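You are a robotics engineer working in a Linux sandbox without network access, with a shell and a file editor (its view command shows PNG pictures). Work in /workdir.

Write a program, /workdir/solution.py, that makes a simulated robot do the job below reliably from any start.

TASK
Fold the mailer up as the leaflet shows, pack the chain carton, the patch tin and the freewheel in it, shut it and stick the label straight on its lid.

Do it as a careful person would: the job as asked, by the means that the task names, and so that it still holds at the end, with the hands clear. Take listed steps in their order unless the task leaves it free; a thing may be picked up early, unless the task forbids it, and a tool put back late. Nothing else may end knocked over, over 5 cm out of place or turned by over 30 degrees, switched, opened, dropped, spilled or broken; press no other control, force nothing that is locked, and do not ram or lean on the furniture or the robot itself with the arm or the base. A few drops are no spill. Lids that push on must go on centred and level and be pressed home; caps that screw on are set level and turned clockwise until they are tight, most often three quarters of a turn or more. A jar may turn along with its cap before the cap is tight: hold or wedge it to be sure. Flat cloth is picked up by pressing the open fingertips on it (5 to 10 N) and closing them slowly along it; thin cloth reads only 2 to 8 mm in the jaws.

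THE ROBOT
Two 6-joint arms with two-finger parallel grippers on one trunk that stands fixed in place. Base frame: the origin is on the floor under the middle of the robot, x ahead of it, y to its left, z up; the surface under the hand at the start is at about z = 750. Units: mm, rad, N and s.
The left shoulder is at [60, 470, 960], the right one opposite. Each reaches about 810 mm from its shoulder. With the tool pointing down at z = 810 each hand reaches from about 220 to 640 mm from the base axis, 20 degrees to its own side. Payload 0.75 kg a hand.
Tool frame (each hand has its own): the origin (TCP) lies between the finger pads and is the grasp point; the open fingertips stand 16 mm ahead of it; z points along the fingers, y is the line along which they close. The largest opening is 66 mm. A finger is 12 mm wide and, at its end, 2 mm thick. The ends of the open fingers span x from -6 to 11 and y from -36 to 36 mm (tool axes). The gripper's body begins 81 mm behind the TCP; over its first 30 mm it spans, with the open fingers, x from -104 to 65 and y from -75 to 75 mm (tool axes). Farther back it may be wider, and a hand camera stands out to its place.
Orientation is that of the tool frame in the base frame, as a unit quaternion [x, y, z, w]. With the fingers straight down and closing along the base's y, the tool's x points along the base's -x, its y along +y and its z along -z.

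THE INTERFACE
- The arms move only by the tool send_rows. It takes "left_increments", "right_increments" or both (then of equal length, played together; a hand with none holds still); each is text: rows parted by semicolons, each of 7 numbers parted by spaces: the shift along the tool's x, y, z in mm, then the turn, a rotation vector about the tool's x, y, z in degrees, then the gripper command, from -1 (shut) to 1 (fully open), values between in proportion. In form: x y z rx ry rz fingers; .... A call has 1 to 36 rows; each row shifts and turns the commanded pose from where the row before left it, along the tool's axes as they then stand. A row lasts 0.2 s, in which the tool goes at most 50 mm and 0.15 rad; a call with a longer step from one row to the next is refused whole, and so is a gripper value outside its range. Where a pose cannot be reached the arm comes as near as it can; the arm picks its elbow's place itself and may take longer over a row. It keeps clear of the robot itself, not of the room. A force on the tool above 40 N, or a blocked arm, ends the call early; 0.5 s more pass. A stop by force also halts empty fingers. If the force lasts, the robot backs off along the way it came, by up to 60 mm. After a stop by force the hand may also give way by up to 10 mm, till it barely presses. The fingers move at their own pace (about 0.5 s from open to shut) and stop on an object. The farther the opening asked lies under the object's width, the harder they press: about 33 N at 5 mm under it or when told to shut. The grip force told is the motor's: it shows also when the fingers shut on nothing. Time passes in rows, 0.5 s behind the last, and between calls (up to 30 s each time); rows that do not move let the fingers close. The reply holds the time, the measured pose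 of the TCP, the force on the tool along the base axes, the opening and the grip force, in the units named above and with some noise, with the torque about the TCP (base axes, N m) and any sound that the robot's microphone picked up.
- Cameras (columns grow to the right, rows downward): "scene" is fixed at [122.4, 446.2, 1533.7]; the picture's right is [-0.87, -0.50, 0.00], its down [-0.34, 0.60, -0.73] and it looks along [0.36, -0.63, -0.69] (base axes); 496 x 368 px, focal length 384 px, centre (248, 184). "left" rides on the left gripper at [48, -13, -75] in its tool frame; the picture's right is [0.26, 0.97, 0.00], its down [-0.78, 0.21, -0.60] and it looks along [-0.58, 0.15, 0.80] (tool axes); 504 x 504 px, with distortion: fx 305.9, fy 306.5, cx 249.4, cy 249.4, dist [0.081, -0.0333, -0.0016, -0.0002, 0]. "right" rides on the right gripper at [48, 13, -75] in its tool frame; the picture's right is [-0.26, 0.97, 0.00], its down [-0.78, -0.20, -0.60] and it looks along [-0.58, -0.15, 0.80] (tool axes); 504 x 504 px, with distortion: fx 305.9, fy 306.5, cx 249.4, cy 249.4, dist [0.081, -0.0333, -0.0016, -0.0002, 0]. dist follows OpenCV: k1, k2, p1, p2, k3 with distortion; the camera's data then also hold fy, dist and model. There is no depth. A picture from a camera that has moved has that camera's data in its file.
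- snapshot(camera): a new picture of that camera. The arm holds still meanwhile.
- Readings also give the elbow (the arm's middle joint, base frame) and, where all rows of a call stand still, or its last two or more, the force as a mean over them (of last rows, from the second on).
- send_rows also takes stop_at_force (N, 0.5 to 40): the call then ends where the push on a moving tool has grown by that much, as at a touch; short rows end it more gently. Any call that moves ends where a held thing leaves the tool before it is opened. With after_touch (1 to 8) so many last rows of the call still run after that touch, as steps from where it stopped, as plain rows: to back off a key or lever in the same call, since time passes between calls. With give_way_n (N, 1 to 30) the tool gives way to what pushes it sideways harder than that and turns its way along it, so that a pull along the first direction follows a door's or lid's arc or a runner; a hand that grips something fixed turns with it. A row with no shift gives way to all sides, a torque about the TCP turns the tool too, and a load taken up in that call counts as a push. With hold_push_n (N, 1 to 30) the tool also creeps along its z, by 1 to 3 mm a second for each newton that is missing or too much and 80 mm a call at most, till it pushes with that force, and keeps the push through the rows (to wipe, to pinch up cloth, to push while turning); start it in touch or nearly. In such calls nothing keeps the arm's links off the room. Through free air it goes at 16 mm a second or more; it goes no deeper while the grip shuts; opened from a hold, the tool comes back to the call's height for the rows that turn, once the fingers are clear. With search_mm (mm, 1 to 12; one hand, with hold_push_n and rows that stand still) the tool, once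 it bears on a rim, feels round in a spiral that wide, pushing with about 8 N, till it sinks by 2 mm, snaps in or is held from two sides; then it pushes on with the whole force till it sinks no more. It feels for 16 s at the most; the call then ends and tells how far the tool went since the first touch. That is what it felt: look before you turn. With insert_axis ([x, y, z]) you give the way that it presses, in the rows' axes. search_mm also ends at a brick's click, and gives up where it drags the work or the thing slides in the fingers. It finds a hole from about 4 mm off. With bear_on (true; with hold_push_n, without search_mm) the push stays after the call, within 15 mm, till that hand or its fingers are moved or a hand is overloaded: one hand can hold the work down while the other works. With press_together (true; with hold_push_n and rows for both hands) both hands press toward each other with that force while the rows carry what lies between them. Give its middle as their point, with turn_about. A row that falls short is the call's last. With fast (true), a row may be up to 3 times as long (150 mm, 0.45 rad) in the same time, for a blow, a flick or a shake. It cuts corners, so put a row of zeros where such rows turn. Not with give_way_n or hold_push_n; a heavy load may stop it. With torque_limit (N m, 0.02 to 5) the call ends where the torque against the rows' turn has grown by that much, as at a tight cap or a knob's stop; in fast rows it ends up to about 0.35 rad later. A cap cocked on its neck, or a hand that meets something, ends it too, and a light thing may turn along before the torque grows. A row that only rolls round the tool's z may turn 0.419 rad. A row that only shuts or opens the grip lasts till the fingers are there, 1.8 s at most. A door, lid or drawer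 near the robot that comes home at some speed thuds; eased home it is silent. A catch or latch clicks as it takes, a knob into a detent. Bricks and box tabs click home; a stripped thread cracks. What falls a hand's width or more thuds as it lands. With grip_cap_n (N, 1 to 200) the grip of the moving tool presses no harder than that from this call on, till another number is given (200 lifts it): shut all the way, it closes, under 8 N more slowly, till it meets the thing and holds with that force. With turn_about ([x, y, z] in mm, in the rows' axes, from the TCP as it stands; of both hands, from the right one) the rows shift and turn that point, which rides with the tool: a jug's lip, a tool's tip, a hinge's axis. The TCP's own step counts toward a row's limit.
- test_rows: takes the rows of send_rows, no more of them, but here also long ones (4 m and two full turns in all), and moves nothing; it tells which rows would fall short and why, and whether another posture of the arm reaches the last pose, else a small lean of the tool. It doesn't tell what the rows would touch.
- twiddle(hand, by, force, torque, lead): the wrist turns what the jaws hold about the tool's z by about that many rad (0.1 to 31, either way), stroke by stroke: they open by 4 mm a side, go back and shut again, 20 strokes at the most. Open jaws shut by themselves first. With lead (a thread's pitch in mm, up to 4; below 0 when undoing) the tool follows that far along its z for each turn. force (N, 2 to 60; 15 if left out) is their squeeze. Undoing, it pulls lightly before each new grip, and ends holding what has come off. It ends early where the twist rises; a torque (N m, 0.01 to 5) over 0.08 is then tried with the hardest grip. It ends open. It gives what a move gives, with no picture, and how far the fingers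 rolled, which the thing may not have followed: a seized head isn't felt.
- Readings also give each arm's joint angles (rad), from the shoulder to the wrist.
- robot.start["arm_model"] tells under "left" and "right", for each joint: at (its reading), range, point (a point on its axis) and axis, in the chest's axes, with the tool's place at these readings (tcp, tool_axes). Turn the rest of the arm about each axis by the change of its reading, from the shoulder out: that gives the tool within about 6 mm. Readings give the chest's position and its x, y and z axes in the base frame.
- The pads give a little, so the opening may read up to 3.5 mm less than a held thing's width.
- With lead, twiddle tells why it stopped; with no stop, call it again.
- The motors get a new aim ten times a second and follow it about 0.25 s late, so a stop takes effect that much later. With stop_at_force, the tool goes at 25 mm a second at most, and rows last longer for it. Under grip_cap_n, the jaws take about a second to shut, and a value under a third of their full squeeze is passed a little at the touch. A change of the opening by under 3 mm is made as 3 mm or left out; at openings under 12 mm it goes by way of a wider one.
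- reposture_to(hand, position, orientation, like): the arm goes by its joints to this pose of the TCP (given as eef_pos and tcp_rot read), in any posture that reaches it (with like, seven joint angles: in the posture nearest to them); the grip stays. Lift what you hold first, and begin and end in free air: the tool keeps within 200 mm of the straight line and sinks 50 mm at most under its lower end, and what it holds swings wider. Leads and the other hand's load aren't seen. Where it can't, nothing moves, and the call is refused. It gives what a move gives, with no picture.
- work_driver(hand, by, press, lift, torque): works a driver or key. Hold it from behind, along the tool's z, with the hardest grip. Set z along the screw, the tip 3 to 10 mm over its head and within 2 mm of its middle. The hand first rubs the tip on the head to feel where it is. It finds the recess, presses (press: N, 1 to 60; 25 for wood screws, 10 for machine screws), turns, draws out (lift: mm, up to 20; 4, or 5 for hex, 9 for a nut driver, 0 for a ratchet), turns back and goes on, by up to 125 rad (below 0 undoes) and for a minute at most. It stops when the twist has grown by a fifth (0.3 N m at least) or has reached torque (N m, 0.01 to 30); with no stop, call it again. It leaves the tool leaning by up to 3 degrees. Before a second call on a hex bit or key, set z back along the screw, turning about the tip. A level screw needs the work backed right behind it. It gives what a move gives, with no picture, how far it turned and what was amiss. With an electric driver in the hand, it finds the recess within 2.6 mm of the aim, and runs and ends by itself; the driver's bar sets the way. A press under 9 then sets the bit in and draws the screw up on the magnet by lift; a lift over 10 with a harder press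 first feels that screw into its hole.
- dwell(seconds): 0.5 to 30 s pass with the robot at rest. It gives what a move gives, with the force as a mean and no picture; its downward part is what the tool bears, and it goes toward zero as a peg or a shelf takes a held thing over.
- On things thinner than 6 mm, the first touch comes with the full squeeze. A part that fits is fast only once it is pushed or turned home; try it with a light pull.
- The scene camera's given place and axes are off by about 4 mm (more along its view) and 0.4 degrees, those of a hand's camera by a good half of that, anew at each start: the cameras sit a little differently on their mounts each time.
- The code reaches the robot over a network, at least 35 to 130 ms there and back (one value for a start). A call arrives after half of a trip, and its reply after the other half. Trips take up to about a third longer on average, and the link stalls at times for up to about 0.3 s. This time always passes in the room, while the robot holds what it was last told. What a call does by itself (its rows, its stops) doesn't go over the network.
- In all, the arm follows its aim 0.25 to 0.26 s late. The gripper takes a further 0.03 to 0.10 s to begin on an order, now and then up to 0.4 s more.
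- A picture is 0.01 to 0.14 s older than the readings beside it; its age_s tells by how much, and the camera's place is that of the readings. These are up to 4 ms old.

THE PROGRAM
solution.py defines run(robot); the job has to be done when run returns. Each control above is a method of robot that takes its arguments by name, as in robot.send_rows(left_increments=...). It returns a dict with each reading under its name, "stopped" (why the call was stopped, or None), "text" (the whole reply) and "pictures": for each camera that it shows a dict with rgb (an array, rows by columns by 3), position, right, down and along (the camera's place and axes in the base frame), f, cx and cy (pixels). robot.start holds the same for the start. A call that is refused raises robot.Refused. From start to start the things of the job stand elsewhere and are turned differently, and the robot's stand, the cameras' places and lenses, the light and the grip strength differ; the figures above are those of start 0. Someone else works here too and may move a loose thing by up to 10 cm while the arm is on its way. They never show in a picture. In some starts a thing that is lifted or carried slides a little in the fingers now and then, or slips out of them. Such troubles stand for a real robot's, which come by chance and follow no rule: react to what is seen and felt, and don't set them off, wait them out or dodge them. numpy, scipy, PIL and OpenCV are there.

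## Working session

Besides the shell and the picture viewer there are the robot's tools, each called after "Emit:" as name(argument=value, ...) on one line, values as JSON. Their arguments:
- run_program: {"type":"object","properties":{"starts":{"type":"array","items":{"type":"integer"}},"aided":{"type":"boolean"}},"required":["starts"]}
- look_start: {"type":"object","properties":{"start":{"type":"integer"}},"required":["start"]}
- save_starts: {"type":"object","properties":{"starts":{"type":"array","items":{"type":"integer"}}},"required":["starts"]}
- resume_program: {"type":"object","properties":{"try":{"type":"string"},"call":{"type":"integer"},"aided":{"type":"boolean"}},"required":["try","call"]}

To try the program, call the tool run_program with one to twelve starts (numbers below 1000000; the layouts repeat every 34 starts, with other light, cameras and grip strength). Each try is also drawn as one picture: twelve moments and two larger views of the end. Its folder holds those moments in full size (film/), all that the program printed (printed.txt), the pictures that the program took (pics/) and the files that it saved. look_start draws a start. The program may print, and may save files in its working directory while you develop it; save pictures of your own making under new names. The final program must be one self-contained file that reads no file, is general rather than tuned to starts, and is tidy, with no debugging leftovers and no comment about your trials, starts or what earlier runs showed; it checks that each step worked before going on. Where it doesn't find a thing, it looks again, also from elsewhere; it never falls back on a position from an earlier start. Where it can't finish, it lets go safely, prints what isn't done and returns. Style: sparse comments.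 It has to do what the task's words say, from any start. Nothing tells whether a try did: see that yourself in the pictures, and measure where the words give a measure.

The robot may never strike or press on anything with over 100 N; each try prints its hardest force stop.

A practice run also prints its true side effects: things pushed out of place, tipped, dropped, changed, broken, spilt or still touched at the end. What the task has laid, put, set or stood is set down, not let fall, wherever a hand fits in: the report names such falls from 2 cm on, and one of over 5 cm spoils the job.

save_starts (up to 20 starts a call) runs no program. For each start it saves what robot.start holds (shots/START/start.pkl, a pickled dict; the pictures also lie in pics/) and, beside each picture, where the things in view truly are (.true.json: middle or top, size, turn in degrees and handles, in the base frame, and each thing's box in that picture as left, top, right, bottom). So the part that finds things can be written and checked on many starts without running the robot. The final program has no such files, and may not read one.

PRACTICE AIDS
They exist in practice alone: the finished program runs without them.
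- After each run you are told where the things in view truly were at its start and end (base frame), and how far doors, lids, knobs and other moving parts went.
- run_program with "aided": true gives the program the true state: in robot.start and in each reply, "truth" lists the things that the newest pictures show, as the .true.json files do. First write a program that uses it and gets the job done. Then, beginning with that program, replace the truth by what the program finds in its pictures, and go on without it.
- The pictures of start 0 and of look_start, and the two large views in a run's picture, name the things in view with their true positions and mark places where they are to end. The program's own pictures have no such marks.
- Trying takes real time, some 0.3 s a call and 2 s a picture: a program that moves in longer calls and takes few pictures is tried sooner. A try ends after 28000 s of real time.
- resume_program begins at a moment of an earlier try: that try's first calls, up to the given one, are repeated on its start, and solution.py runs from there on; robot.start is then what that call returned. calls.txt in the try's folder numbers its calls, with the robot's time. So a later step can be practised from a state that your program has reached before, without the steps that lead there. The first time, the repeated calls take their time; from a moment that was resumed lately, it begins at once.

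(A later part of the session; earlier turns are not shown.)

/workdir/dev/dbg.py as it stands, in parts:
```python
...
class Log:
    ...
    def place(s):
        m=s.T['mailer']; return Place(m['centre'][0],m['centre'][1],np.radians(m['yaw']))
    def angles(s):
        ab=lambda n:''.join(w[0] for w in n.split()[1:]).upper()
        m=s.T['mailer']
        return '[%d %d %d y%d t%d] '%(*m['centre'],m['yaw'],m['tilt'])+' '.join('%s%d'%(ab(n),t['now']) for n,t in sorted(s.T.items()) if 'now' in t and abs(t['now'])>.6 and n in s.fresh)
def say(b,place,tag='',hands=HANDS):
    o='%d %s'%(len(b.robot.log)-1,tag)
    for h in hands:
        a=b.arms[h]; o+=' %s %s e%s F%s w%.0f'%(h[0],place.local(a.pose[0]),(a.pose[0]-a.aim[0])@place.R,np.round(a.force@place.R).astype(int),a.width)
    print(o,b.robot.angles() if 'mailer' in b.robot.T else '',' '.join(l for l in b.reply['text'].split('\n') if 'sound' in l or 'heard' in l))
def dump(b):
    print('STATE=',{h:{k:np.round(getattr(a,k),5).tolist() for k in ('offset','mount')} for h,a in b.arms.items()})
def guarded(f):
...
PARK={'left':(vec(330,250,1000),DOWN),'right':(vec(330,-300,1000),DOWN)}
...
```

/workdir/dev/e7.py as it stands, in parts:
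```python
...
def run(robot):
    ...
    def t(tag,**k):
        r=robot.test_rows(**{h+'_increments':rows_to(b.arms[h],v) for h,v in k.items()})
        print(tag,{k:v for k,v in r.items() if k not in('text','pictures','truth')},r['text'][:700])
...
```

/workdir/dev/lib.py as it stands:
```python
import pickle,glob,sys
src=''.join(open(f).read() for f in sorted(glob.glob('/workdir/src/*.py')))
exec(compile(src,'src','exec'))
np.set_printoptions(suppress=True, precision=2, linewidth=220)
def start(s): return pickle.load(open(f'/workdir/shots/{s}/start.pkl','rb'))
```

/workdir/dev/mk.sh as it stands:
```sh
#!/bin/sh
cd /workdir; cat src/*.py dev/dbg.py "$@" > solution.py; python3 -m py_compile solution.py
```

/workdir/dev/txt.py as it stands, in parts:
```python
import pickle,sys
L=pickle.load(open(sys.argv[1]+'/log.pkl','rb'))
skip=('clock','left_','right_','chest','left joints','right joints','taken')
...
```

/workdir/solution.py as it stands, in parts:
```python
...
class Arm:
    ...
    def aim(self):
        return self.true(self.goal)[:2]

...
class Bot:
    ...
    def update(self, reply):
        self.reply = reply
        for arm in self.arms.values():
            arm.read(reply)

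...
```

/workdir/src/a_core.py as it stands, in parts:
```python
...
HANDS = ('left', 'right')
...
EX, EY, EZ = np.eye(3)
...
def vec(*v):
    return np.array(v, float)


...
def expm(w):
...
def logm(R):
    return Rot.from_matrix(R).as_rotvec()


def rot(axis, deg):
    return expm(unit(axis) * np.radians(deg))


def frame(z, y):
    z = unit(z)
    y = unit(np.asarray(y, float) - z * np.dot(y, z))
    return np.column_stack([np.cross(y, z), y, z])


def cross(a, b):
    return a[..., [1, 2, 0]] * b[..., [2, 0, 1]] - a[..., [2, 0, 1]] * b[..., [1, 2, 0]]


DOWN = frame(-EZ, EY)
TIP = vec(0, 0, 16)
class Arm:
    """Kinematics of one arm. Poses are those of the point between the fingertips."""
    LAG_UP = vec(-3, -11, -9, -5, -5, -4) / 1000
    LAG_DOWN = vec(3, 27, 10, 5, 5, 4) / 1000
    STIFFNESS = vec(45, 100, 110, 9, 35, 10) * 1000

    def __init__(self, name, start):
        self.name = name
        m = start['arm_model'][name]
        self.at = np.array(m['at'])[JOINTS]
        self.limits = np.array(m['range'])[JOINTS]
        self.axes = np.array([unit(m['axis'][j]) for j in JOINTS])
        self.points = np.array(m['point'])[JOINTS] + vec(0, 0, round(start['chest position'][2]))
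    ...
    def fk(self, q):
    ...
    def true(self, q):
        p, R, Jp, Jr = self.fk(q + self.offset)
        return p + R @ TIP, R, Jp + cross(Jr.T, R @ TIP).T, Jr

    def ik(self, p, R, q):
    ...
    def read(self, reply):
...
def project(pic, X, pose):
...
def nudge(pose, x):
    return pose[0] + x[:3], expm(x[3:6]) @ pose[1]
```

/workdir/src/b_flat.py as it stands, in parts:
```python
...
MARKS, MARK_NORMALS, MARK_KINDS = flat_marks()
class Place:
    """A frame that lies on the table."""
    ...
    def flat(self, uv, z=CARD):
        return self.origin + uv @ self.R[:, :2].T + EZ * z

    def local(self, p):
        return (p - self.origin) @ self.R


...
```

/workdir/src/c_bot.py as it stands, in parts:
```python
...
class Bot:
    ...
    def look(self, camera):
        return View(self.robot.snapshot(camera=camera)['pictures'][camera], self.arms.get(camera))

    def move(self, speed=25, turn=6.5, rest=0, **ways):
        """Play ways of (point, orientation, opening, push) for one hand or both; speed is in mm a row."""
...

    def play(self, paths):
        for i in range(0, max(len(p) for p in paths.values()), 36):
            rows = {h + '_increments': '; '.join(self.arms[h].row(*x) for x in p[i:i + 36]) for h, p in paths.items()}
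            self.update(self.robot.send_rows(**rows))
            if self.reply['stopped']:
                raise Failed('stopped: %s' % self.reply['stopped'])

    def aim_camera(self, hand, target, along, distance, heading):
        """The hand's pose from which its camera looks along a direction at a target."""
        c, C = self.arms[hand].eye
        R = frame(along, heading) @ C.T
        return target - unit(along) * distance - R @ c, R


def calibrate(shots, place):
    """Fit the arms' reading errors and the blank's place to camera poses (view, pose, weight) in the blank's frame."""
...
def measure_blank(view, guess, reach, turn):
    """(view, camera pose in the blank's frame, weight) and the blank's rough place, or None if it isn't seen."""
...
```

```bash
cd /workdir && cat > dev/views.py <<'E'
exec(open('/workdir/dev/lib.py').read())
st=start(19)
class R0: start=st
b=Bot(R0); rng=np.random.default_rng(0)
pl=Place(355,0,-np.pi/2)
BODY=np.array([(x,y,z) for x in(-104,65) for y in(-75,75) for z in(-97,-200)]+[(0,36,0),(0,-36,0)],float)
def campose(arm,q,x):
    arm.offset=x[:6]; p,R=arm.true(q)[:2]; c,C=nudge(arm.eye,x[6:12]); arm.offset=np.zeros(6); return p+R@c,R@C
spread=np.r_[.025,.012,.012,.07,.04,.07,[2.]*3,[.004]*3,50,50,.2]
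for h in ['right']:
    arm=b.arms[h]; pic=st['pictures'][h]; cands=[]
    while len(cands)<500:
        tgt=pl((rng.uniform(-20,120),rng.uniform(-20,80),0)); al=vec(rng.uniform(-.8,.9),rng.uniform(-.5,1.1),-1)
        p,R=b.aim_camera(h,tgt,al,rng.uniform(170,330),rot(EZ,rng.uniform(-180,180))@EX)
        q,m=arm.ik(p,R,vec(.9,.5,1.1,0,1.2,logm(R@DOWN.T)[2]*-1+.9))
        if m>1 or (q<arm.limits[:,0]+.1).any() or (q>arm.limits[:,1]-.08).any() or abs(q[3])>1.3 or q[4]<.3 or q[2]<.3 or abs(q[5]-.9)>2: continue
        B=p+BODY@R.T
        if B[:,2].min()<810 or (B[:,0]<200)[B[:,2]<880].any() or B[:,0].max()>560: continue
        pose=campose(arm,q,np.zeros(12)); px=project(pic,pl.flat(MARKS),pose)
        ok=(px>5).all(1)&(px<499).all(1)&(px[:,1]<330)
        if ok.sum()<130: continue
        def f(x):
            X=Place(*(pl.xyt+x[12:])).flat(MARKS[ok]); return project(pic,X,campose(arm,q,x)).ravel()
        def g(x):
            at=Place(*(pl.xyt+x[12:])); c,C=campose(arm,q,x); return np.r_[at.local(c),logm(at.R.T@C@pose[1].T@pl.R)]
        J=np.array([(g(e*1e-3*spread)-g(e*0))/1e-3 for e in np.eye(15)]).T/vec(.6,.6,.6,.002,.002,.002)[:,None]
        cands.append((q,p,R,J.T@J,ok.sum()))
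    G=[]
    for p,R in ((pl((224,0,0)),frame(vec(0,.3,-1),EX)),(pl((90,0,60)),frame(vec(.3,.6,-1),EY)),(pl((0,-60,30)),frame(vec(.1,.8,-1),EX)),(pl((50,100,0)),frame(vec(.5,.6,-1),EY))):
        q,_=arm.ik(p,R,vec(.9,.5,1.1,0,1.2,0))
        def g(x):
            arm.offset=x[:6]; r=Place(*(pl.xyt+x[12:])).local(arm.true(q)[0]); arm.offset=np.zeros(6); return r
        G.append(np.array([(g(e*1e-3*spread)-g(e*0))/1e-3 for e in np.eye(15)]).T)
    G=np.vstack(G); cost=lambda H: np.sqrt(np.trace(G@np.linalg.solve(H,G.T))/4)
    for n in (4,6,8):
        ch=[]
        for it in range(3*n):
            if len(ch)==n: ch.pop(0)
            H=np.eye(15)+sum(cands[i][3] for i in ch)
            ch.append(int(np.argmin([cost(H+c[3]) for c in cands])))
        print(n,cost(np.eye(15)+sum(cands[i][3] for i in ch)))
        for i in sorted(ch,key=lambda i:cands[i][0][5]): print('  ',tuple(np.round(cands[i][0],2).tolist()),cands[i][1].round(),cands[i][2][:,2],cands[i][4])
E
python3 dev/views.py
```

```text
4 0.6478343420513807
   (1.23, 0.89, 1.05, -0.85, 1.79, -0.92) [363. -94. 881.] [ 0.54 -0.66 -0.52] 153
   (0.24, 0.45, 1.94, 0.96, 1.35, -0.59) [ 343. -221.  868.] [-0.44  0.72 -0.54] 285
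   (0.59, 0.46, 1.87, 1.07, 0.56, 2.53) [ 418. -109.  832.] [ 0.11  0.63 -0.77] 208
   (1.43, 0.33, 1.72, -0.66, 0.69, 2.82) [217.  30. 915.] [ 0.45  0.39 -0.8 ] 314
6 0.5235283098133084
   (1.23, 0.89, 1.05, -0.85, 1.79, -0.92) [363. -94. 881.] [ 0.54 -0.66 -0.52] 153
   (0.55, 0.63, 1.69, 1.15, 1.1, -0.43) [366. -79. 840.] [-0.35  0.74 -0.58] 173
   (1.42, 0.43, 1.68, -0.86, 1.61, -0.43) [ 273. -141.  937.] [ 0.7  -0.48 -0.54] 197
   (0.15, 0.33, 2.05, 1.28, 0.89, 2.06) [ 450. -249.  875.] [ 0.16  0.78 -0.61] 305
   (0.15, 0.33, 2.05, 1.28, 0.89, 2.06) [ 450. -249.  875.] [ 0.16  0.78 -0.61] 305
   (1.43, 0.33, 1.72, -0.66, 0.69, 2.82) [217.  30. 915.] [ 0.45  0.39 -0.8 ] 314
8 0.45329212760937126
   (0.55, 0.63, 1.69, 1.15, 1.1, -0.43) [366. -79. 840.] [-0.35  0.74 -0.58] 173
   (0.55, 0.63, 1.69, 1.15, 1.1, -0.43) [366. -79. 840.] [-0.35  0.74 -0.58] 173
   (1.42, 0.43, 1.68, -0.86, 1.61, -0.43) [ 273. -141.  937.] [ 0.7  -0.48 -0.54] 197
   (1.42, 0.43, 1.68, -0.86, 1.61, -0.43) [ 273. -141.  937.] [ 0.7  -0.48 -0.54] 197
   (0.15, 0.33, 2.05, 1.28, 0.89, 2.06) [ 450. -249.  875.] [ 0.16  0.78 -0.61] 305
   (0.15, 0.33, 2.05, 1.28, 0.89, 2.06) [ 450. -249.  875.] [ 0.16  0.78 -0.61] 305
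   (0.81, 0.79, 0.95, 0.11, 1.36, 2.78) [430. -49. 867.] [-0.05  0.11 -0.99] 159
   (1.43, 0.33, 1.72, -0.66, 0.69, 2.82) [217.  30. 915.] [ 0.45  0.39 -0.8 ] 314
```

```bash
cd /workdir && python3 - <<'E'
s=open('src/c_bot.py').read()
s=s.replace('''    def play(self, paths):''','''    def swing(self, **goals):
        """Go by the joints to the given angles."""
        paths = {}
        for h, stops in goals.items():
            arm = self.arms[h]
            q0, paths[h] = arm.goal, []
            for q1 in map(np.array, stops):
                poses = [arm.fk(q0 + (q1 - q0) * f)[:2] for f in np.linspace(0, 1, 7)]
                n = int(6 * max(max(np.linalg.norm(b[0] - a[0]) / 45, np.linalg.norm(logm(b[1] @ a[1].T)) / .14)
                                for a, b in zip(poses, poses[1:]))) + 1
                paths[h] += [(q0 + (q1 - q0) * (i + 1) / n, arm.opening, np.zeros(3)) for i in range(n)]
                q0 = q1
        count = max(len(p) for p in paths.values()) + 1
        self.play({h: p + p[-1:] * (count - len(p)) for h, p in paths.items()})

    def play(self, paths):''')
open('src/c_bot.py','w').write(s)
s=open('dev/dbg.py').read()
s=s[:s.index("PARK=")]+'''PARK=(.35,0.,1.7,0,1.45,.35)
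VIEWS=[(0.55,0.63,1.69,1.15,1.1,-0.43),(1.42,0.43,1.68,-0.86,1.61,-0.43),(1.43,0.33,1.72,-0.66,0.69,2.82),(0.81,0.79,0.95,0.11,1.36,2.78),(0.15,0.33,2.05,1.28,0.89,2.06)]
HOME=Place(355,0,-np.pi/2)
def quickcal(b,place):
    shots=[]
    for h in HANDS:
        arm=b.arms[h]; arm.opening=66
        for q in VIEWS:
            b.swing(**{h:[q]})
            m=measure_blank(b.look(h),place,75,12)
            if m: shots.append(m[0])
            else: print('no fit')
        b.swing(**{h:[PARK]})
    pl,res=calibrate(shots,place)
    print('cal',len(shots),pl.xyt[:2],np.degrees(pl.xyt[2]),'true',place.xyt[:2],np.degrees(place.xyt[2]),np.abs(res).max(1))
    dump(b,pl)
    return pl
def truedrag(b):
    robot=b.robot
    b.swing(left=[PARK],right=[PARK])
    for i in range(3):
        pl=robot.place(); d=np.degrees(HOME.xyt[2]-pl.xyt[2])
        if abs(d)<3 and np.linalg.norm(pl.origin-HOME.origin)<8: break
        R=frame(-EZ,pl.R@-EX)
        b.move(right=[(pl((0,10,50)),R,66,EZ*0)],speed=40)
        b.move(right=[(pl((0,10,3)),),(None,None,None,-8*EZ)],speed=10); say(b,pl,'press',['right'])
        b.move(right=[(HOME((0,10,3)),frame(-EZ,HOME.R@-EX))],speed=12,turn=3,rest=1); say(b,HOME,'drag',['right'])
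        b.move(right=[(None,None,None,0*EZ),(HOME((0,10,60)),)],speed=20); say(b,HOME,'up',['right'])
    b.swing(right=[PARK])
def restore(b,S):
    for h,a in b.arms.items():
        for k,v in S[h].items(): setattr(a,k,np.array(v))
    return Place(*S['pl'])
'''
s=s.replace('''def dump(b):
    print('STATE=',{h:{k:np.round(getattr(a,k),5).tolist() for k in ('offset','mount')} for h,a in b.arms.items()})''','''def dump(b,pl):
    S={h:{k:np.round(getattr(a,k),5).tolist() for k in ('offset','mount')} for h,a in b.arms.items()}; S['pl']=np.round(pl.xyt,4).tolist()
    open('state.txt','w').write(repr(S)); print('calibrated at call',len(b.robot.log)-1)''')
open('dev/dbg.py','w').write(s)
E
cat > dev/e6.py <<'E'
@guarded
def run(robot):
    b=Bot(robot)
    truedrag(b)
    pl=quickcal(b,robot.place())
    b.swing(right=[(1.43,0.1,1.7,-0.4,1.1,2.82)]); b.look('right'); print(len(robot.fresh))
    b.swing(right=[PARK])
    W=lambda *p: pl(p); D=lambda *d: pl.R@vec(*d)
    RL=frame(D(.5,0,-1),D(0,1,0))
    RR=frame(D(-.36,0,-1),D(-1,0,0))
    b.move(left=[(W(-40,0,60),RL,20)],right=[(W(238,0,60),RR,0)],rest=1); say(b,pl)
    b.move(left=[(W(-40,0,10),)],right=[(W(238,0,10),)],speed=10); say(b,pl)
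    b.move(left=[(W(-40,0,3),),(None,None,None,D(0,0,-10))],right=[(W(238,0,0),),(None,None,None,D(0,0,-2))],speed=3); say(b,pl,'down')
    b.move(right=[(W(227,0,0),)],speed=3); say(b,pl,'in',['right'])
    b.move(right=[(None,None,None,D(-5,0,-2))],speed=3); say(b,pl,'push',['right'])
    for z in (0,3,6,10,15,20,30):
        b.move(right=[(W(227-z*z/120,0,z),None,None,D(-5,0,0))],speed=2); say(b,pl,'up',['right'])
    b.look('right');b.look('scene')
E
dev/mk.sh dev/e6.py
```

```text
(no output)
```

Emit:
run_program(starts=[24], aided=true)

```text
start 24: the program ran to its end; ended at 8 s after 4 calls; force stops 1, the hardest at 40 N; side effects: spares box is still touched; picture: runs/011_start24/film.png
truly, at the start (base frame, mm): mailer middle [338.0, -70.0, 751.0], turned -101.0 degrees; chain carton middle [484.0, 123.0, 759.0], turned 102.0 degrees; mailer inside top [341.0, -71.0, 753.0], turned -101.0 degrees; patch tin middle [611.0, 98.0, 758.0], turned -39.0 degrees; freewheel middle [274.0, 225.0, 758.0], turned 48.0 degrees; label middle [397.0, -486.0, 825.0], turned -76.0 degrees; mailer left wall top middle [369.0, 87.0, 751.0], turned to 0.0 degrees (shut 90.0, open 0.0); mailer left inner wall middle [375.0, 120.0, 751.0], turned to 0.0 degrees (shut 90.0, open 0.0); mailer left outer wall middle [362.0, 53.0, 751.0], turned to -0.0 degrees (shut 90.0, open 0.0); mailer left front ear middle [275.0, 60.0, 751.0], turned to -0.0 degrees (shut 90.0, open 0.0); mailer left back ear middle [445.0, 26.0, 751.0], turned to 0.0 degrees (shut 90.0, open 0.0); mailer right outer wall middle [313.0, -193.0, 751.0], turned to -0.0 degrees (shut 90.0, open 0.0); mailer front wall middle [251.0, -53.0, 751.0], turned to 0.0 degrees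 (shut 90.0, open 0.0); mailer right wall top middle [306.0, -227.0, 751.0], turned to 0.0 degrees (shut 90.0, open 0.0); mailer right back ear middle [400.0, -200.0, 751.0], turned to 0.0 degrees (shut 90.0, open 0.0); mailer right front ear middle [230.0, -166.0, 751.0], turned to -0.0 degrees (shut 90.0, open 0.0)
truly, at the end (base frame, mm): mailer middle [342.0, -54.0, 752.0], turned -101.0 degrees; chain carton middle [484.0, 123.0, 759.0], turned 102.0 degrees; mailer inside top [346.0, -55.0, 753.0], turned -101.0 degrees; patch tin middle [611.0, 98.0, 758.0], turned -39.0 degrees; freewheel middle [274.0, 225.0, 758.0], turned 48.0 degrees; label middle [397.0, -486.0, 825.0], turned -76.0 degrees; mailer back wall middle [428.0, -71.0, 752.0], turned to 0.0 degrees (shut 90.0, open 0.0); mailer front wall middle [256.0, -37.0, 752.0], turned to 0.1 degrees (shut 90.0, open 0.0); mailer right outer wall middle [318.0, -177.0, 752.0], turned to 0.0 degrees (shut 90.0, open 0.0); mailer right back ear middle [405.0, -183.0, 752.0], turned to 0.0 degrees (shut 90.0, open 0.0); mailer left outer wall middle [366.0, 69.0, 752.0], turned to 0.3 degrees (shut 90.0, open 0.0); mailer left back ear middle [449.0, 42.0, 752.0], turned to 0.0 degrees (shut 90.0, open 0.0); mailer right front ear middle [235.0, -150.0, 752.0], turned to 0.0 degrees (shut 90.0, open 0.0); mailer right wall top middle [311.0, -211.0, 752.0], turned to -0.1 degrees (shut 90.0, open 0.0); mailer lid middle [513.0, -87.0, 752.0], turned to -0.0 degrees (shut 90.0, open 0.0); mailer left front ear middle [279.0, 76.0, 752.0], turned to 0.2 degrees (shut 90.0, open 0.0)
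truly, parts that move: mailer left wall top turns from 90 (shut) to 0 (open) degrees: 0 at the start, 0 to 0 on the way, 0 at the end; mailer left inner wall turns from 90 (shut) to 0 (open) degrees: 0 at the start, 0 to 0 on the way, 0 at the end; mailer left outer wall turns from 90 (shut) to 0 (open) degrees: -0 at the start, -0 to 0.3 on the way, 0.3 at the end; mailer left front ear turns from 90 (shut) to 0 (open) degrees: -0 at the start, -0 to 0.2 on the way, 0.2 at the end; mailer left back ear turns from 90 (shut) to 0 (open) degrees: 0 at the start, 0 to 0 on the way, 0 at the end; mailer right outer wall turns from 90 (shut) to 0 (open) degrees: -0 at the start, -0 to -0 on the way, 0 at the end; mailer front wall turns from 90 (shut) to 0 (open) degrees: 0 at the start, 0 to 0.1 on the way, 0.1 at the end; mailer right wall top turns from 90 (shut) to 0 (open) degrees: 0 at the start, -0.1 to 0 on the way, -0.1 at the end
3 press r [-0.2  9.9  2.4] e[-0.2 -0.1 -0.6] F[ 2  2 26] w66 [338 -70 751 y-101 t0]  
FAILED stopped: stopped in row 4 (right hand): the force on the tool passed its limit at 40 N (the readings are from after the stop); the commanded pose is now the measured one
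```

```bash
cd /workdir && cat > dev/replay.py <<'E'
exec(open('/workdir/dev/lib.py').read())
def replay(run):
    log=pickle.load(open(run+'/log.pkl','rb')); st=log[0][2]
    arms={h:Arm(h,st) for h in HANDS}; out=[]
    for i,(n,k,r) in enumerate(log[1:],1):
        if n!='send_rows': continue
        for h,a in arms.items():
            for row in k.get(h+'_increments','').split(';'):
                if row.strip():
                    x=np.array(row.split(),float); p,R=a.cmd; a.cmd=p+R@x[:3],R@expm(np.radians(x[3:6]))
            a.read(r)
            qc,_=a.ik(a.cmd[0]+a.cmd[1]@TIP,a.cmd[1],a.q)
            p,R,Jp,Jr=a.fk(a.q)
            out.append(dict(i=i,h=h,q=a.q.copy(),qc=qc,F=a.force,T=np.array(r[h+'_wrist_torque']),Jp=Jp,Jr=Jr,p=p,R=R,stopped=r['stopped']))
    return out
if __name__=='__main__':
    for o in replay(sys.argv[1]):
        if o['h']!=sys.argv[2]: continue
        t1=(o['F']@o['Jp']/1000+o['T']@o['Jr']); t2=t1-(np.cross(o['R'][:,2]*.2,o['F']))@o['Jr']
        print(o['i'],((o['q']-o['qc'])*1000).round(),o['F'],o['T'],t1,t2)
E
python3 dev/replay.py runs/011_start24 right; python3 dev/replay.py runs/008_start24 left | tail -22 | head -12; python3 dev/replay.py runs/009_start19 right
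```

```text
1 [-0. 18. -4.  9.  5. -4.] [8.1 3.4 2.8] [-0.03  0.2   0.02] [ 0.16 -0.24 -2.71  0.13 -1.55 -0.02] [ 0.18  1.51 -0.96  0.04  0.2  -0.02]
2 [ -8. -12.   4.   7.   9. -12.] [-5.6 -8.   0.8] [-0.1   0.11  0.04] [-0.05  1.14  3.3  -0.04  2.1  -0.04] [-0.06 -0.82  1.34  0.01  0.14 -0.04]
3 [ -2. -50. -24.  -2.  -0.  -1.] [ 1.8 -2.3 26.1] [ 0.93 -0.27  0.02] [ -1.36 -13.58  -7.01  -0.2   -0.76  -0.02] [ -1.36 -13.73  -7.16   0.26  -0.91  -0.02]
4 [ -44. -235.  349.   -2. -180.  101.] [ 8.1 11.5  2.7] [0.03 0.07 0.03] [ 0.05 -4.04 -5.71  0.05 -2.79 -0.03] [ 0.05 -1.23 -2.9   0.05  0.02 -0.03]
11 [ 2. 10.  1.  4. -3. -1.] [ 6.4 -5.4  0.9] [-0.01  0.    0.01] [ 0.03  0.18 -2.31  0.04 -1.68  0.01] [ 0.04  1.85 -0.64  0.01 -0.    0.01]
13 [ 2.  9.  3.  4. -2. -1.] [ 5.4 -3.7  0.8] [ 0.02  0.01 -0.03] [-0.16  0.13 -1.81 -0.12 -1.28 -0.03] [-0.15  1.43 -0.5  -0.01  0.02 -0.03]
15 [ 2.  8.  4.  4. -3.  1.] [ 3.8 -4.3 -0.3] [-0.03  0.01  0.01] [ 0.3   0.42 -1.3   0.22 -1.14  0.01] [ 0.31  1.56 -0.17  0.03 -0.01  0.01]
17 [ 1.  6.  5.  4. -3.  1.] [ 3.5 -3.4 -0.4] [ 0.01  0.   -0.04] [ 0.18  0.43 -1.06  0.07 -0.96 -0.04] [ 0.19  1.4  -0.09 -0.01  0.01 -0.04]
18 [ -2. -17.  16. -12.  -6.  11.] [-8.1  9.1  1.3] [-0.01 -0.16  0.05] [ 1.15  0.88  3.57 -0.45  2.06 -0.03] [ 0.16 -1.17  1.52 -0.07 -0.15 -0.03]
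19 [ -1. -12.   1. -15.  10.  19.] [-3.4  4.7  3.1] [ 0.1   0.13 -0.14] [ 0.4  -0.42  1.36 -0.19  1.15 -0.05] [-0.04 -1.26  0.52 -0.06  0.21 -0.05]
20 [ -2. -21.  -0.  -8.  13.   9.] [-8.3 10.6 11. ] [ 0.18  0.17 -0.08] [ 0.97 -3.2   1.87 -0.06  2.39  0.03] [-0.09 -4.88  0.19 -0.04  0.23  0.04]
21 [ -1. -28.   2.   1.  10.   5.] [-7.4 11.3 13.6] [ 0.16  0.17 -0.17] [ 0.44 -4.69  1.03 -0.04  2.24 -0.04] [-0.56 -6.16 -0.44 -0.08  0.27 -0.04]
22 [ -1. -35.  -2.   1.  13.   9.] [-8.3 12.8 19.5] [ 0.21  0.19 -0.15] [ 0.42 -7.6  -0.08  0.22  2.43 -0.01] [-0.71 -8.97 -1.45 -0.08  0.29 -0.01]
25 [ -1. -34.  -3.   3.  12.   8.] [-6.   9.7 16.9] [ 0.18  0.19 -0.11] [ 0.18 -6.94 -0.72  0.31  1.8   0.02] [-0.65 -7.8  -1.58 -0.04  0.26  0.02]
26 [ -1. -35.  -2.   3.  11.   8.] [-5.2  7.9 17.3] [ 0.2   0.21 -0.13] [ 0.33 -7.5  -1.49  0.47  1.55  0.02] [-0.37 -8.01 -2.   -0.06  0.29  0.02]
27 [ -1. -34.  -2.   3.  10.   8.] [-3.9  8.5 16.3] [ 0.16  0.16 -0.12] [-0.48 -7.08 -1.39  0.3   1.3  -0.  ] [-1.06 -7.59 -1.9  -0.06  0.24 -0.  ]
1 [ 5. 20. -8.  3.  2.  3.] [7.5 5.3 3.8] [-0.14  0.15 -0.01] [ 0.13 -0.48 -3.2   0.07 -1.64  0.01] [ 0.14  1.36 -1.36 -0.04  0.2   0.01]
2 [ 3. 18. -5.  3.  1.  2.] [6.4 4.4 2. ] [-0.13  0.09 -0.02] [ 0.07 -0.05 -2.37  0.01 -1.41  0.02] [ 0.08  1.51 -0.82 -0.06  0.15  0.02]
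4 [ 2. 17. -3.  4. -0.  2.] [4.8 4.4 1.1] [-0.12  0.06 -0.03] [ 0.33  0.13 -1.8   0.17 -1.17  0.03] [ 0.34  1.42 -0.52 -0.06  0.12  0.03]
5 [ -4. -14.   2.   2.  -2.   8.] [-11.1  -7.2  -2.4] [ 0.05 -0.19 -0.08] [ 0.41  0.4   2.76 -0.27  1.98  0.05] [-0.29 -1.68  0.68 -0.05 -0.21  0.05]
7 [-5. 17.  2.  2. -4. -1.] [ 5.4  7.1 -1.7] [-0.14  0.15 -0.09] [ 0.36  0.32 -2.44  0.02 -1.57  0.05] [ 0.03  2.07 -0.68  0.07  0.22  0.05]
9 [  4. -15.  -5.  -1.   7.  -4.] [0.3 1.1 4.4] [-0.19  0.14  0.1 ] [ 0.3  -1.58 -1.33  0.12 -0.05 -0.07] [ 0.31 -1.24 -0.99 -0.1   0.24 -0.06]
11 [ 6. 21. -4.  4.  7.  1.] [ 4.9  5.1 -3.2] [ 0.01  0.08 -0.01] [ 0.51  0.87 -1.48  0.26 -1.33  0.01] [ 0.46  2.25 -0.09  0.05  0.06  0.01]
13 [ -5.  19.   2.   7.   1. -17.] [ 0.   1.1 -5.2] [ 0.05 -0.22  0.04] [ 0.34  1.48  1.2   0.09 -0.32 -0.04] [ 0.34  1.59  1.3  -0.08 -0.21 -0.04]
```

```bash
cd /workdir && sed -i 's/STIFFNESS = vec(45, 100, 110, 9, 35, 10)/STIFFNESS = vec(45, 320, 280, 10, 37, 10)/' src/a_core.py && sed -i 's/(None,None,None,-8\*EZ)/(None,None,None,-6*EZ)/' dev/dbg.py && dev/mk.sh dev/e6.py
```

```text
(no output)
```

Emit:
run_program(starts=[24], aided=true)

```text
start 24: the program ran to its end; ended at 107 s after 53 calls; force stops 0; side effects: spares box is still touched; spares box right inner is still touched; picture: runs/012_start24/film.png
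truly, at the start (base frame, mm): mailer middle [338.0, -70.0, 751.0], turned -101.0 degrees; chain carton middle [484.0, 123.0, 759.0], turned 102.0 degrees; mailer inside top [341.0, -71.0, 753.0], turned -101.0 degrees; patch tin middle [611.0, 98.0, 758.0], turned -39.0 degrees; freewheel middle [274.0, 225.0, 758.0], turned 48.0 degrees; label middle [397.0, -486.0, 825.0], turned -76.0 degrees; mailer left wall top middle [369.0, 87.0, 751.0], turned to 0.0 degrees (shut 90.0, open 0.0); mailer left inner wall middle [375.0, 120.0, 751.0], turned to 0.0 degrees (shut 90.0, open 0.0); mailer left outer wall middle [362.0, 53.0, 751.0], turned to -0.0 degrees (shut 90.0, open 0.0); mailer left front ear middle [275.0, 60.0, 751.0], turned to -0.0 degrees (shut 90.0, open 0.0); mailer left back ear middle [445.0, 26.0, 751.0], turned to 0.0 degrees (shut 90.0, open 0.0); mailer right outer wall middle [313.0, -193.0, 751.0], turned to -0.0 degrees (shut 90.0, open 0.0); mailer front wall middle [251.0, -53.0, 751.0], turned to 0.0 degrees (shut 90.0, open 0.0); mailer right wall top middle [306.0, -227.0, 751.0], turned to 0.0 degrees (shut 90.0, open 0.0); mailer right back ear middle [400.0, -200.0, 751.0], turned to 0.0 degrees (shut 90.0, open 0.0); mailer right front ear middle [230.0, -166.0, 751.0], turned to -0.0 degrees (shut 90.0, open 0.0)
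truly, at the end (base frame, mm): mailer middle [346.0, 2.0, 751.0], turned -110.0 degrees; chain carton middle [504.0, 156.0, 759.0], turned 101.0 degrees; mailer inside top [350.0, 0.0, 753.0], turned -110.0 degrees; patch tin middle [611.0, 98.0, 758.0], turned -39.0 degrees; freewheel middle [274.0, 225.0, 758.0], turned 48.0 degrees; label middle [397.0, -486.0, 825.0], turned -76.0 degrees; mailer right inner wall middle [282.0, -176.0, 770.0], turned to 17.8 degrees (shut 90.0, open 0.0); mailer right wall top middle [292.0, -149.0, 752.0], turned to 14.6 degrees (shut 90.0, open 0.0); mailer left outer wall middle [389.0, 119.0, 752.0], turned to 0.1 degrees (shut 90.0, open 0.0); mailer front wall middle [264.0, 31.0, 752.0], turned to 0.1 degrees (shut 90.0, open 0.0); mailer back wall middle [429.0, -28.0, 751.0], turned to 0.0 degrees (shut 90.0, open 0.0); mailer right outer wall middle [304.0, -116.0, 751.0], turned to -0.0 degrees (shut 90.0, open 0.0); mailer left front ear middle [304.0, 139.0, 752.0], turned to 0.0 degrees (shut 90.0, open 0.0); mailer left back ear middle [467.0, 80.0, 752.0], turned to 0.6 degrees (shut 90.0, open 0.0); mailer left wall top middle [401.0, 152.0, 752.0], turned to 0.1 degrees (shut 90.0, open 0.0); mailer right back ear middle [389.0, -136.0, 752.0], turned to 0.3 degrees (shut 90.0, open 0.0)
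truly, parts that move: mailer left wall top turns from 90 (shut) to 0 (open) degrees: 0 at the start, 0 to 0.2 on the way, 0.1 at the end; mailer left inner wall turns from 90 (shut) to 0 (open) degrees: 0 at the start, 0 to 0.1 on the way, 0.1 at the end; mailer left outer wall turns from 90 (shut) to 0 (open) degrees: -0 at the start, -0 to 0.1 on the way, 0.1 at the end; mailer left front ear turns from 90 (shut) to 0 (open) degrees: -0 at the start, -0 to -0 on the way, 0 at the end; mailer left back ear turns from 90 (shut) to 0 (open) degrees: 0 at the start, 0 to 0.6 on the way, 0.6 at the end; mailer right outer wall turns from 90 (shut) to 0 (open) degrees: -0 at the start, -0 to 1.9 on the way, -0 at the end; mailer front wall turns from 90 (shut) to 0 (open) degrees: 0 at the start, 0 to 0.1 on the way, 0.1 at the end; mailer right wall top turns from 90 (shut) to 0 (open) degrees: 0 at the start, 0 to 14.6 on the way, 14.6 at the end
3 press r [-0.  10.1  2.8] e[-0.   0.1 -0.2] F[-1  3 12] w66 [338 -70 751 y-101 t0]  
4 drag r [ 2.1 12.6  2.9] e[ 2.1  2.6 -0.1] F[15 -7  9] w66 [343 -25 751 y-106 t0]  
5 up r [ 0.7 10.  55.9] e[ 0.7 -0.  -4.1] F[ 1  0 -5] w66 [343 -25 752 y-107 t0]  
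7 press r [-0.1 11.   2.7] e[-0.1  1.  -0.3] F[ 2 -2 12] w66 [343 -25 751 y-107 t0]  
8 drag r [ 2.5 12.8  2.8] e[ 2.5  2.8 -0.2] F[15 -8  9] w66 [344 -7 751 y-109 t0]  
9 up r [-1.4 10.8 55. ] e[-1.4  0.8 -5. ] F[ 1  0 -5] w66 [343 -6 752 y-109 t0]  
11 press r [-1.1  9.8  2.9] e[-1.1 -0.2 -0.1] F[-7  2 14] w65 [343 -6 751 y-109 t0]  
12 drag r [ 1.4 11.4  2.7] e[ 1.4  1.4 -0.3] F[16 -8  8] w66 [344 -1 751 y-109 t0]  
13 up r [ 0.6 12.1 55.4] e[ 0.6  2.1 -4.6] F[-3  2 -4] w66 [344 -1 751 y-109 t0]  
cal 10 [342.7  -4. ] -110.15884492121168 true [344.  -1.] -109.0 [0.6 0.6 1.  0.9 1.1 1.2 1.6 0.8 2.  1.4]
calibrated at call 36
16
40  l [-40.1  -0.1  61.2] e[-0.1 -0.1  1.2] F[ -5 -10   2] w20 r [236.7   0.6  60.9] e[-1.3  0.6  0.9] F[0 1 4] w0 [344 -1 751 y-109 t0]  
41  l [-39.8  -1.1  10.6] e[ 0.2 -1.1  0.6] F[0 0 3] w20 r [236.6   0.7  11.1] e[-1.4  0.7  1.1] F[0 2 2] w0 [344 -1 751 y-109 t0]  
42 down l [-39.6  -0.8   6.1] e[ 0.4 -0.8  3.1] F[ 3 -3 18] w20 r [236.9  -1.4   0.5] e[-1.1 -1.4  0.5] F[-3 -1  6] w0 [345 -2 751 y-109 t0]  
43 in r [225.9   1.8   0.4] e[-1.1  1.8  0.4] F[ 8 -1  4] w0 [345 -2 751 y-109 t0]  
44 push r [224.3   1.1   0.5] e[-2.7  1.1  0.5] F[13  0  4] w0 [345 -1 751 y-110 t0]  
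45 up r [224.2   1.    0.4] e[-2.8  1.   0.4] F[16 -1  6] w0 [345 -1 751 y-110 t0]  
46 up r [223.3   0.7   4. ] e[-3.6  0.7  1. ] F[ 9  2 -1] w0 [346 0 751 y-110 t0] ROW1 
47 up r [223.4   0.6   6.9] e[-3.3  0.6  0.9] F[ 8  2 -2] w0 [346 0 751 y-110 t0] RIW0 ROW1 RWT1 
48 up r [221.5   0.7  11.5] e[-4.7  0.7  1.5] F[ 6  1 -3] w0 [346 2 751 y-110 t0] RIW5 RWT4 
49 up r [220.1   0.5  18.1] e[-5.   0.5  3.1] F[ 8  1 -1] w0 [346 2 751 y-110 t0] RIW8 RWT7 
50 up r [218.3   0.3  23.5] e[-5.4  0.3  3.5] F[ 8 -1 -3] w0 [346 2 751 y-110 t0] RIW10 RWT10 
51 up r [213.1   0.7  34.4] e[-6.4  0.7  4.4] F[ 9  0 -2] w0 [346 2 751 y-110 t0] RIW17 RWT14
```

```bash
cd /workdir && ls runs/012_start24/pics | tail -6; cat dev/mont.py; cat runs/012_start24/state.txt; tail -5 runs/012_start24/calls.txt | cut -c1-200; python3 dev/mont.py tmp/m.png 2 1.3 runs/012_start24/pics/05*_right.png runs/012_start24/pics/05*_scene.png
```

```text
051_right.json
051_right.png
069_right.json
069_right.png
070_scene.json
070_scene.png
import sys, cv2, numpy as np
# usage: mont.py out cols scale files...
out, cols, sc = sys.argv[1], int(sys.argv[2]), float(sys.argv[3])
ims = []
for f in sys.argv[4:]:
    im = cv2.imread(f)
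    if 'left' in f.split('/')[-1] or 'right' in f.split('/')[-1]: im = np.ascontiguousarray(im[::-1, ::-1])
    im = cv2.resize(im, None, fx=sc, fy=sc, interpolation=cv2.INTER_CUBIC if sc > 1 else cv2.INTER_AREA)
    cv2.putText(im, f.split('/')[-1][:-4], (3, 12), 0, .45, (0, 255, 255), 1)
    ims.append(im)
H = max(i.shape[0] for i in ims); W = max(i.shape[1] for i in ims)
rows = -(-len(ims) // cols)
m = np.zeros((H * rows, W * cols, 3), np.uint8)
for k, i in enumerate(ims):
    m[k // cols * H:k // cols * H + i.shape[0], k % cols * W:k % cols * W + i.shape[1]] = i
cv2.imwrite(out, m)
{'left': {'offset': [0.00057, -0.00378, 0.00358, 0.02988, -0.02141, -0.02099], 'mount': [-1.14706, 2.01988, 0.34942, -0.00029, 0.00289, -0.00024]}, 'right': {'offset': [-0.02357, -0.00282, 0.00523, 0.02625, 0.03674, -0.06019], 'mount': [-2.20656, 1.80975, 2.8039, 0.00116, 0.00446, -0.00061]}, 'pl': [342.6791, -4.0011, -1.9226]}49 103.9 s send_rows
50 105.0 s send_rows
51 106.8 s send_rows
52 106.9 s snapshot
53 107.0 s snapshot[ WARN:0@0.018] global loadsave.cpp:275 findDecoder imread_('runs/012_start24/pics/05*_scene.png'): can't open/read file: check file path/integrity
Traceback (most recent call last):
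  File "/workdir/dev/mont.py", line 8, in <module>
    im = cv2.resize(im, None, fx=sc, fy=sc, interpolation=cv2.INTER_CUBIC if sc > 1 else cv2.INTER_AREA)
cv2.error: OpenCV(4.12.0) /io/opencv/modules/imgproc/src/resize.cpp:4208: error: (-215:Assertion failed) !ssize.empty() in function 'resize'
```

View /workdir/tmp/m.png

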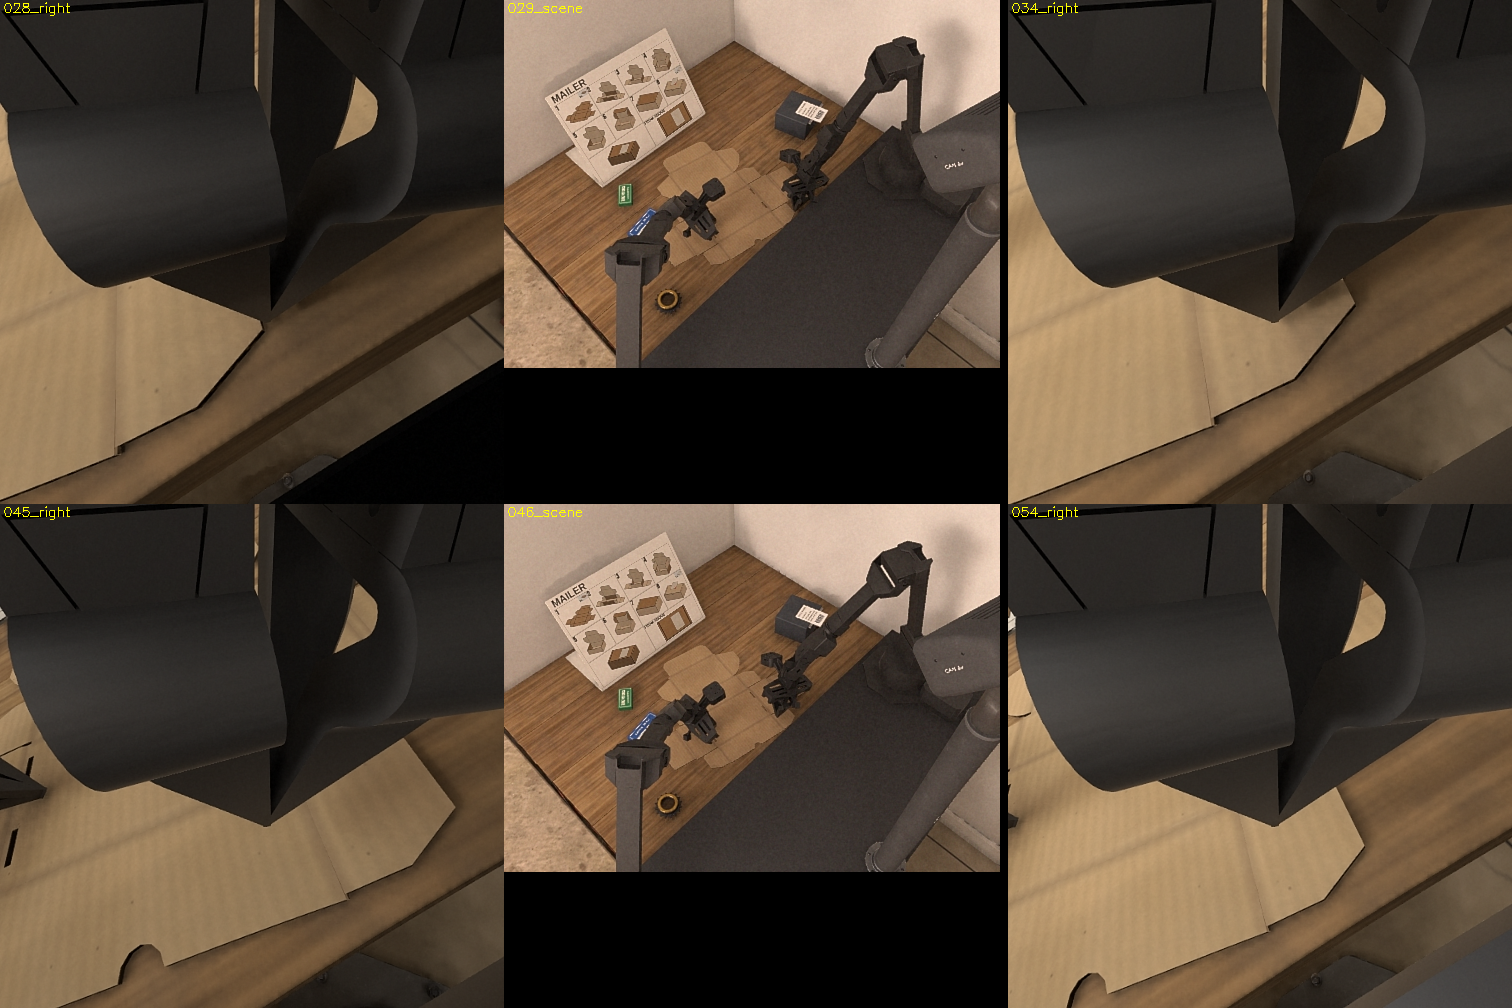

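```bash
cd /workdir && python3 dev/mont.py tmp/m.png 2 1.2 runs/012_start24/pics/069_right.png runs/012_start24/pics/070_scene.png
```

```text
(no output)
```

View /workdir/tmp/m.png

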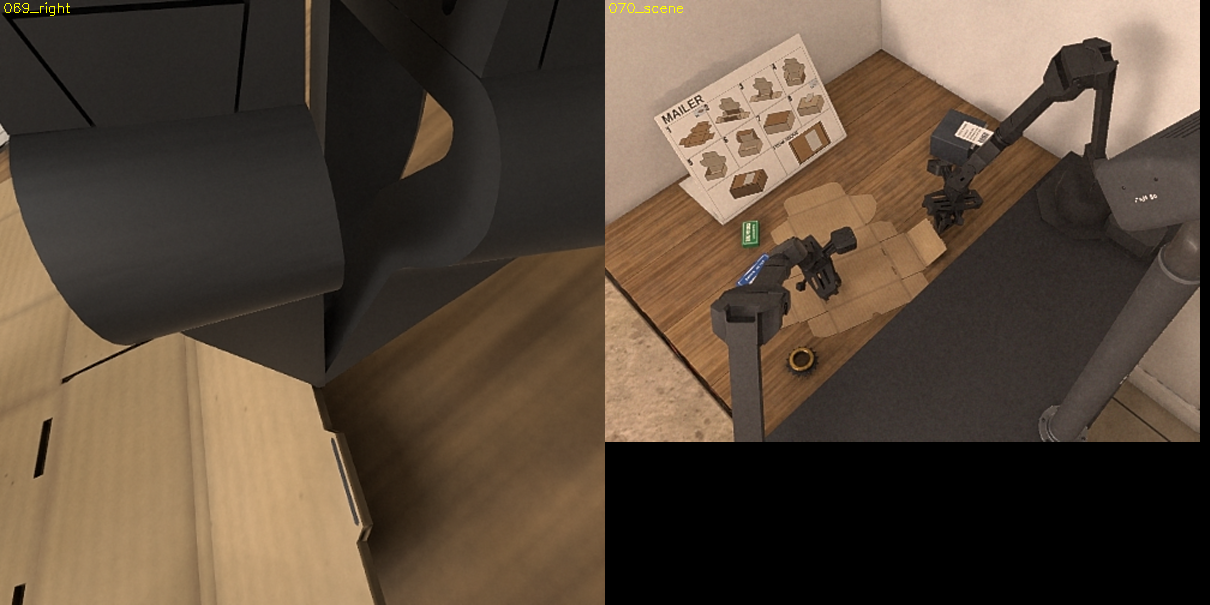

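```bash
cd /workdir && cat > dev/dbg.py <<'E'


import pickle, base64, copy
np.set_printoptions(suppress=True, precision=1, linewidth=220)
RESUME=None
class Log:
    def __init__(s, robot):
        s.r=robot; s.start=robot.start; s.Refused=robot.Refused; s.T={}; s.n=0; s.states={}; s.b=None; s.V={}; s.log=[]
        if RESUME: s.n=RESUME['n']; s.start=RESUME['start']; s.T=RESUME['T']
        s.see(robot.start); s.log.append((s.n,'start',{},robot.start))
    def see(s,r):
        for t in r.get('truth',[]): s.T[t['name']]=t
        s.fresh={t['name'] for t in r.get('truth',[])}
    def __getattr__(s, n):
        def f(**k):
            r=getattr(s.r,n)(**k); s.n+=1; s.log.append((s.n,n,k,r)); s.see(r); s.keep(); return r
        return f
    def keep(s):
        if s.b: s.states[s.n]=copy.deepcopy(dict(arms={h:vars(a) for h,a in s.b.arms.items()},V=s.V,T=s.T))
    def save(s):
        st=dict(s.start); st['pictures']={c:{k:v for k,v in p.items() if k!='rgb'} for c,p in st['pictures'].items()}
        pickle.dump(s.log,open('log.pkl','wb')); pickle.dump((st,s.states),open('states.pkl','wb'))
    def place(s):
        m=s.T['mailer']; return Place(m['centre'][0],m['centre'][1],np.radians(m['yaw']))
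    def angles(s):
        ab=lambda n:''.join(w[0] for w in n.split()[1:]).upper()
        m=s.T['mailer']
        return '[%d %d %d y%d t%d] '%(*m['centre'],m['yaw'],m['tilt'])+' '.join('%s%d'%(ab(n),round(t['now'])) for n,t in sorted(s.T.items()) if 'now' in t and abs(t['now'])>1.5 and n in s.fresh)
def say(b,place,tag='',hands=HANDS):
    o='%d %s'%(b.robot.n,tag)
    for h in hands:
        a=b.arms[h]; o+=' %s %s e%s F%s w%.0f'%(h[0],place.local(a.pose[0]),(a.pose[0]-a.aim[0])@place.R,np.round(a.force@place.R).astype(int),a.width)
    print(o,b.robot.angles() if 'mailer' in b.robot.T else '',' '.join(l for l in b.reply['text'].split('\n') if 'sound' in l or 'heard' in l))
def guarded(f):
    def run(robot):
        raw=robot.start; robot=Log(robot); b=robot.b=Bot(robot)
        if RESUME:
            for h,a in b.arms.items(): vars(a).update(RESUME['arms'][h])
            robot.V=RESUME['V']
            if 'left_eef_pos' in raw: b.update(raw)
        try: f(b,robot,robot.V)
        except Failed as e: print('FAILED',e)
        finally: robot.save()
    return run
PARK=(.35,0.,1.7,0,1.45,.35)
VIEWS=[(0.55,0.63,1.69,1.15,1.1,-0.43),(1.42,0.43,1.68,-0.86,1.61,-0.43),(1.43,0.33,1.72,-0.66,0.69,2.82),(0.81,0.79,0.95,0.11,1.36,2.78),(0.15,0.33,2.05,1.28,0.89,2.06)]
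HOME=Place(355,0,-np.pi/2)
def quickcal(b,place):
    shots=[]
    for h in HANDS:
        arm=b.arms[h]; arm.opening=66
        for q in VIEWS:
            b.swing(**{h:[q]})
            m=measure_blank(b.look(h),place,75,12)
            if m: shots.append(m[0])
            else: print('no fit')
        b.swing(**{h:[PARK]})
    pl,res=calibrate(shots,place)
    print('cal',len(shots),pl.xyt[:2],np.degrees(pl.xyt[2]),'true',place.xyt[:2],np.degrees(place.xyt[2]),np.abs(res).max(1))
    b.robot.V['pl']=pl.xyt; b.robot.keep(); print('calibrated at call',b.robot.n)
    return pl
def truedrag(b,HOME=HOME):
    robot=b.robot
    b.swing(left=[PARK],right=[PARK])
    for i in range(3):
        pl=robot.place(); d=np.degrees(HOME.xyt[2]-pl.xyt[2])
        if abs(d)<3 and np.linalg.norm(pl.origin-HOME.origin)<8: break
        R=frame(-EZ,pl.R@-EX)
        b.move(right=[(pl((0,10,50)),R,66,EZ*0)],speed=40)
        b.move(right=[(pl((0,10,3)),),(None,None,None,-6*EZ)],speed=10); say(b,pl,'press',['right'])
        b.move(right=[(HOME((0,10,3)),frame(-EZ,HOME.R@-EX))],speed=12,turn=3,rest=1); say(b,HOME,'drag',['right'])
        b.move(right=[(None,None,None,0*EZ),(HOME((0,10,60)),)],speed=20); say(b,HOME,'up',['right'])
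    b.swing(right=[PARK])
E
cat > dev/mk.py <<'E'
import sys,glob,pickle,base64,py_compile,zlib
# mk.py exp.py [run call]
s=''.join(open(f).read() for f in sorted(glob.glob('/workdir/src/*.py')))+open('/workdir/dev/dbg.py').read()
if len(sys.argv)>2:
    run=glob.glob('/workdir/runs/%03d_*'%int(sys.argv[2]))[0]; n=int(sys.argv[3])
    st,states=pickle.load(open(run+'/states.pkl','rb'))
    R=dict(states[n],n=n,start=st)
    s=s.replace('RESUME=None','import zlib\nRESUME=pickle.loads(zlib.decompress(base64.b64decode(%r)))'%base64.b64encode(zlib.compress(pickle.dumps(R))))
    print(run.split('/')[-1],n)
s+=open(sys.argv[1]).read()
open('/workdir/solution.py','w').write(s); py_compile.compile('/workdir/solution.py',doraise=True)
E
cat > dev/e6.py <<'E'
@guarded
def run(b,robot,V):
    b.swing(left=[PARK],right=[PARK])
    pl=quickcal(b,robot.place())
    b.swing(right=[(1.43,0.1,1.7,-0.4,1.1,2.82)]); b.look('right'); print(len(robot.fresh))
    b.swing(right=[PARK])
    W=lambda *p: pl(p); D=lambda *d: pl.R@vec(*d)
    RL=frame(D(.5,0,-1),D(0,1,0))
    RR=frame(D(-.36,0,-1),D(-1,0,0))
    b.move(left=[(W(-40,0,60),RL,20)],right=[(W(238,0,60),RR,0)],rest=1); say(b,pl)
    b.move(left=[(W(-40,0,10),)],right=[(W(238,0,10),)],speed=10); say(b,pl)
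    b.move(left=[(W(-40,0,3),),(None,None,None,D(0,0,-10))],right=[(W(238,0,0),),(None,None,None,D(0,0,-1))],speed=3); say(b,pl,'down')
    b.move(right=[(W(227,0,0),),(None,None,None,D(-3,0,-1))],speed=3); say(b,pl,'push',['right'])
    for a in (10,20,30,45,60,75,90):
        a=np.radians(a); r=66
        b.move(right=[(W(159+r*np.cos(a),0,r*np.sin(a)),None,None,D(-3*np.cos(a),0,-3*np.sin(a)))],speed=3); say(b,pl,'up',['right'])
    b.look('scene')
    b.move(right=[(W(165,0,90),None,None,0*EZ)],speed=10); say(b,pl,'off',['right'])
    for i in range(3):
        b.update(robot.dwell(seconds=5)); say(b,pl,'wait',['right'])
    b.look('scene')
E
python3 dev/mk.py dev/e6.py
```

```text
(no output)
```

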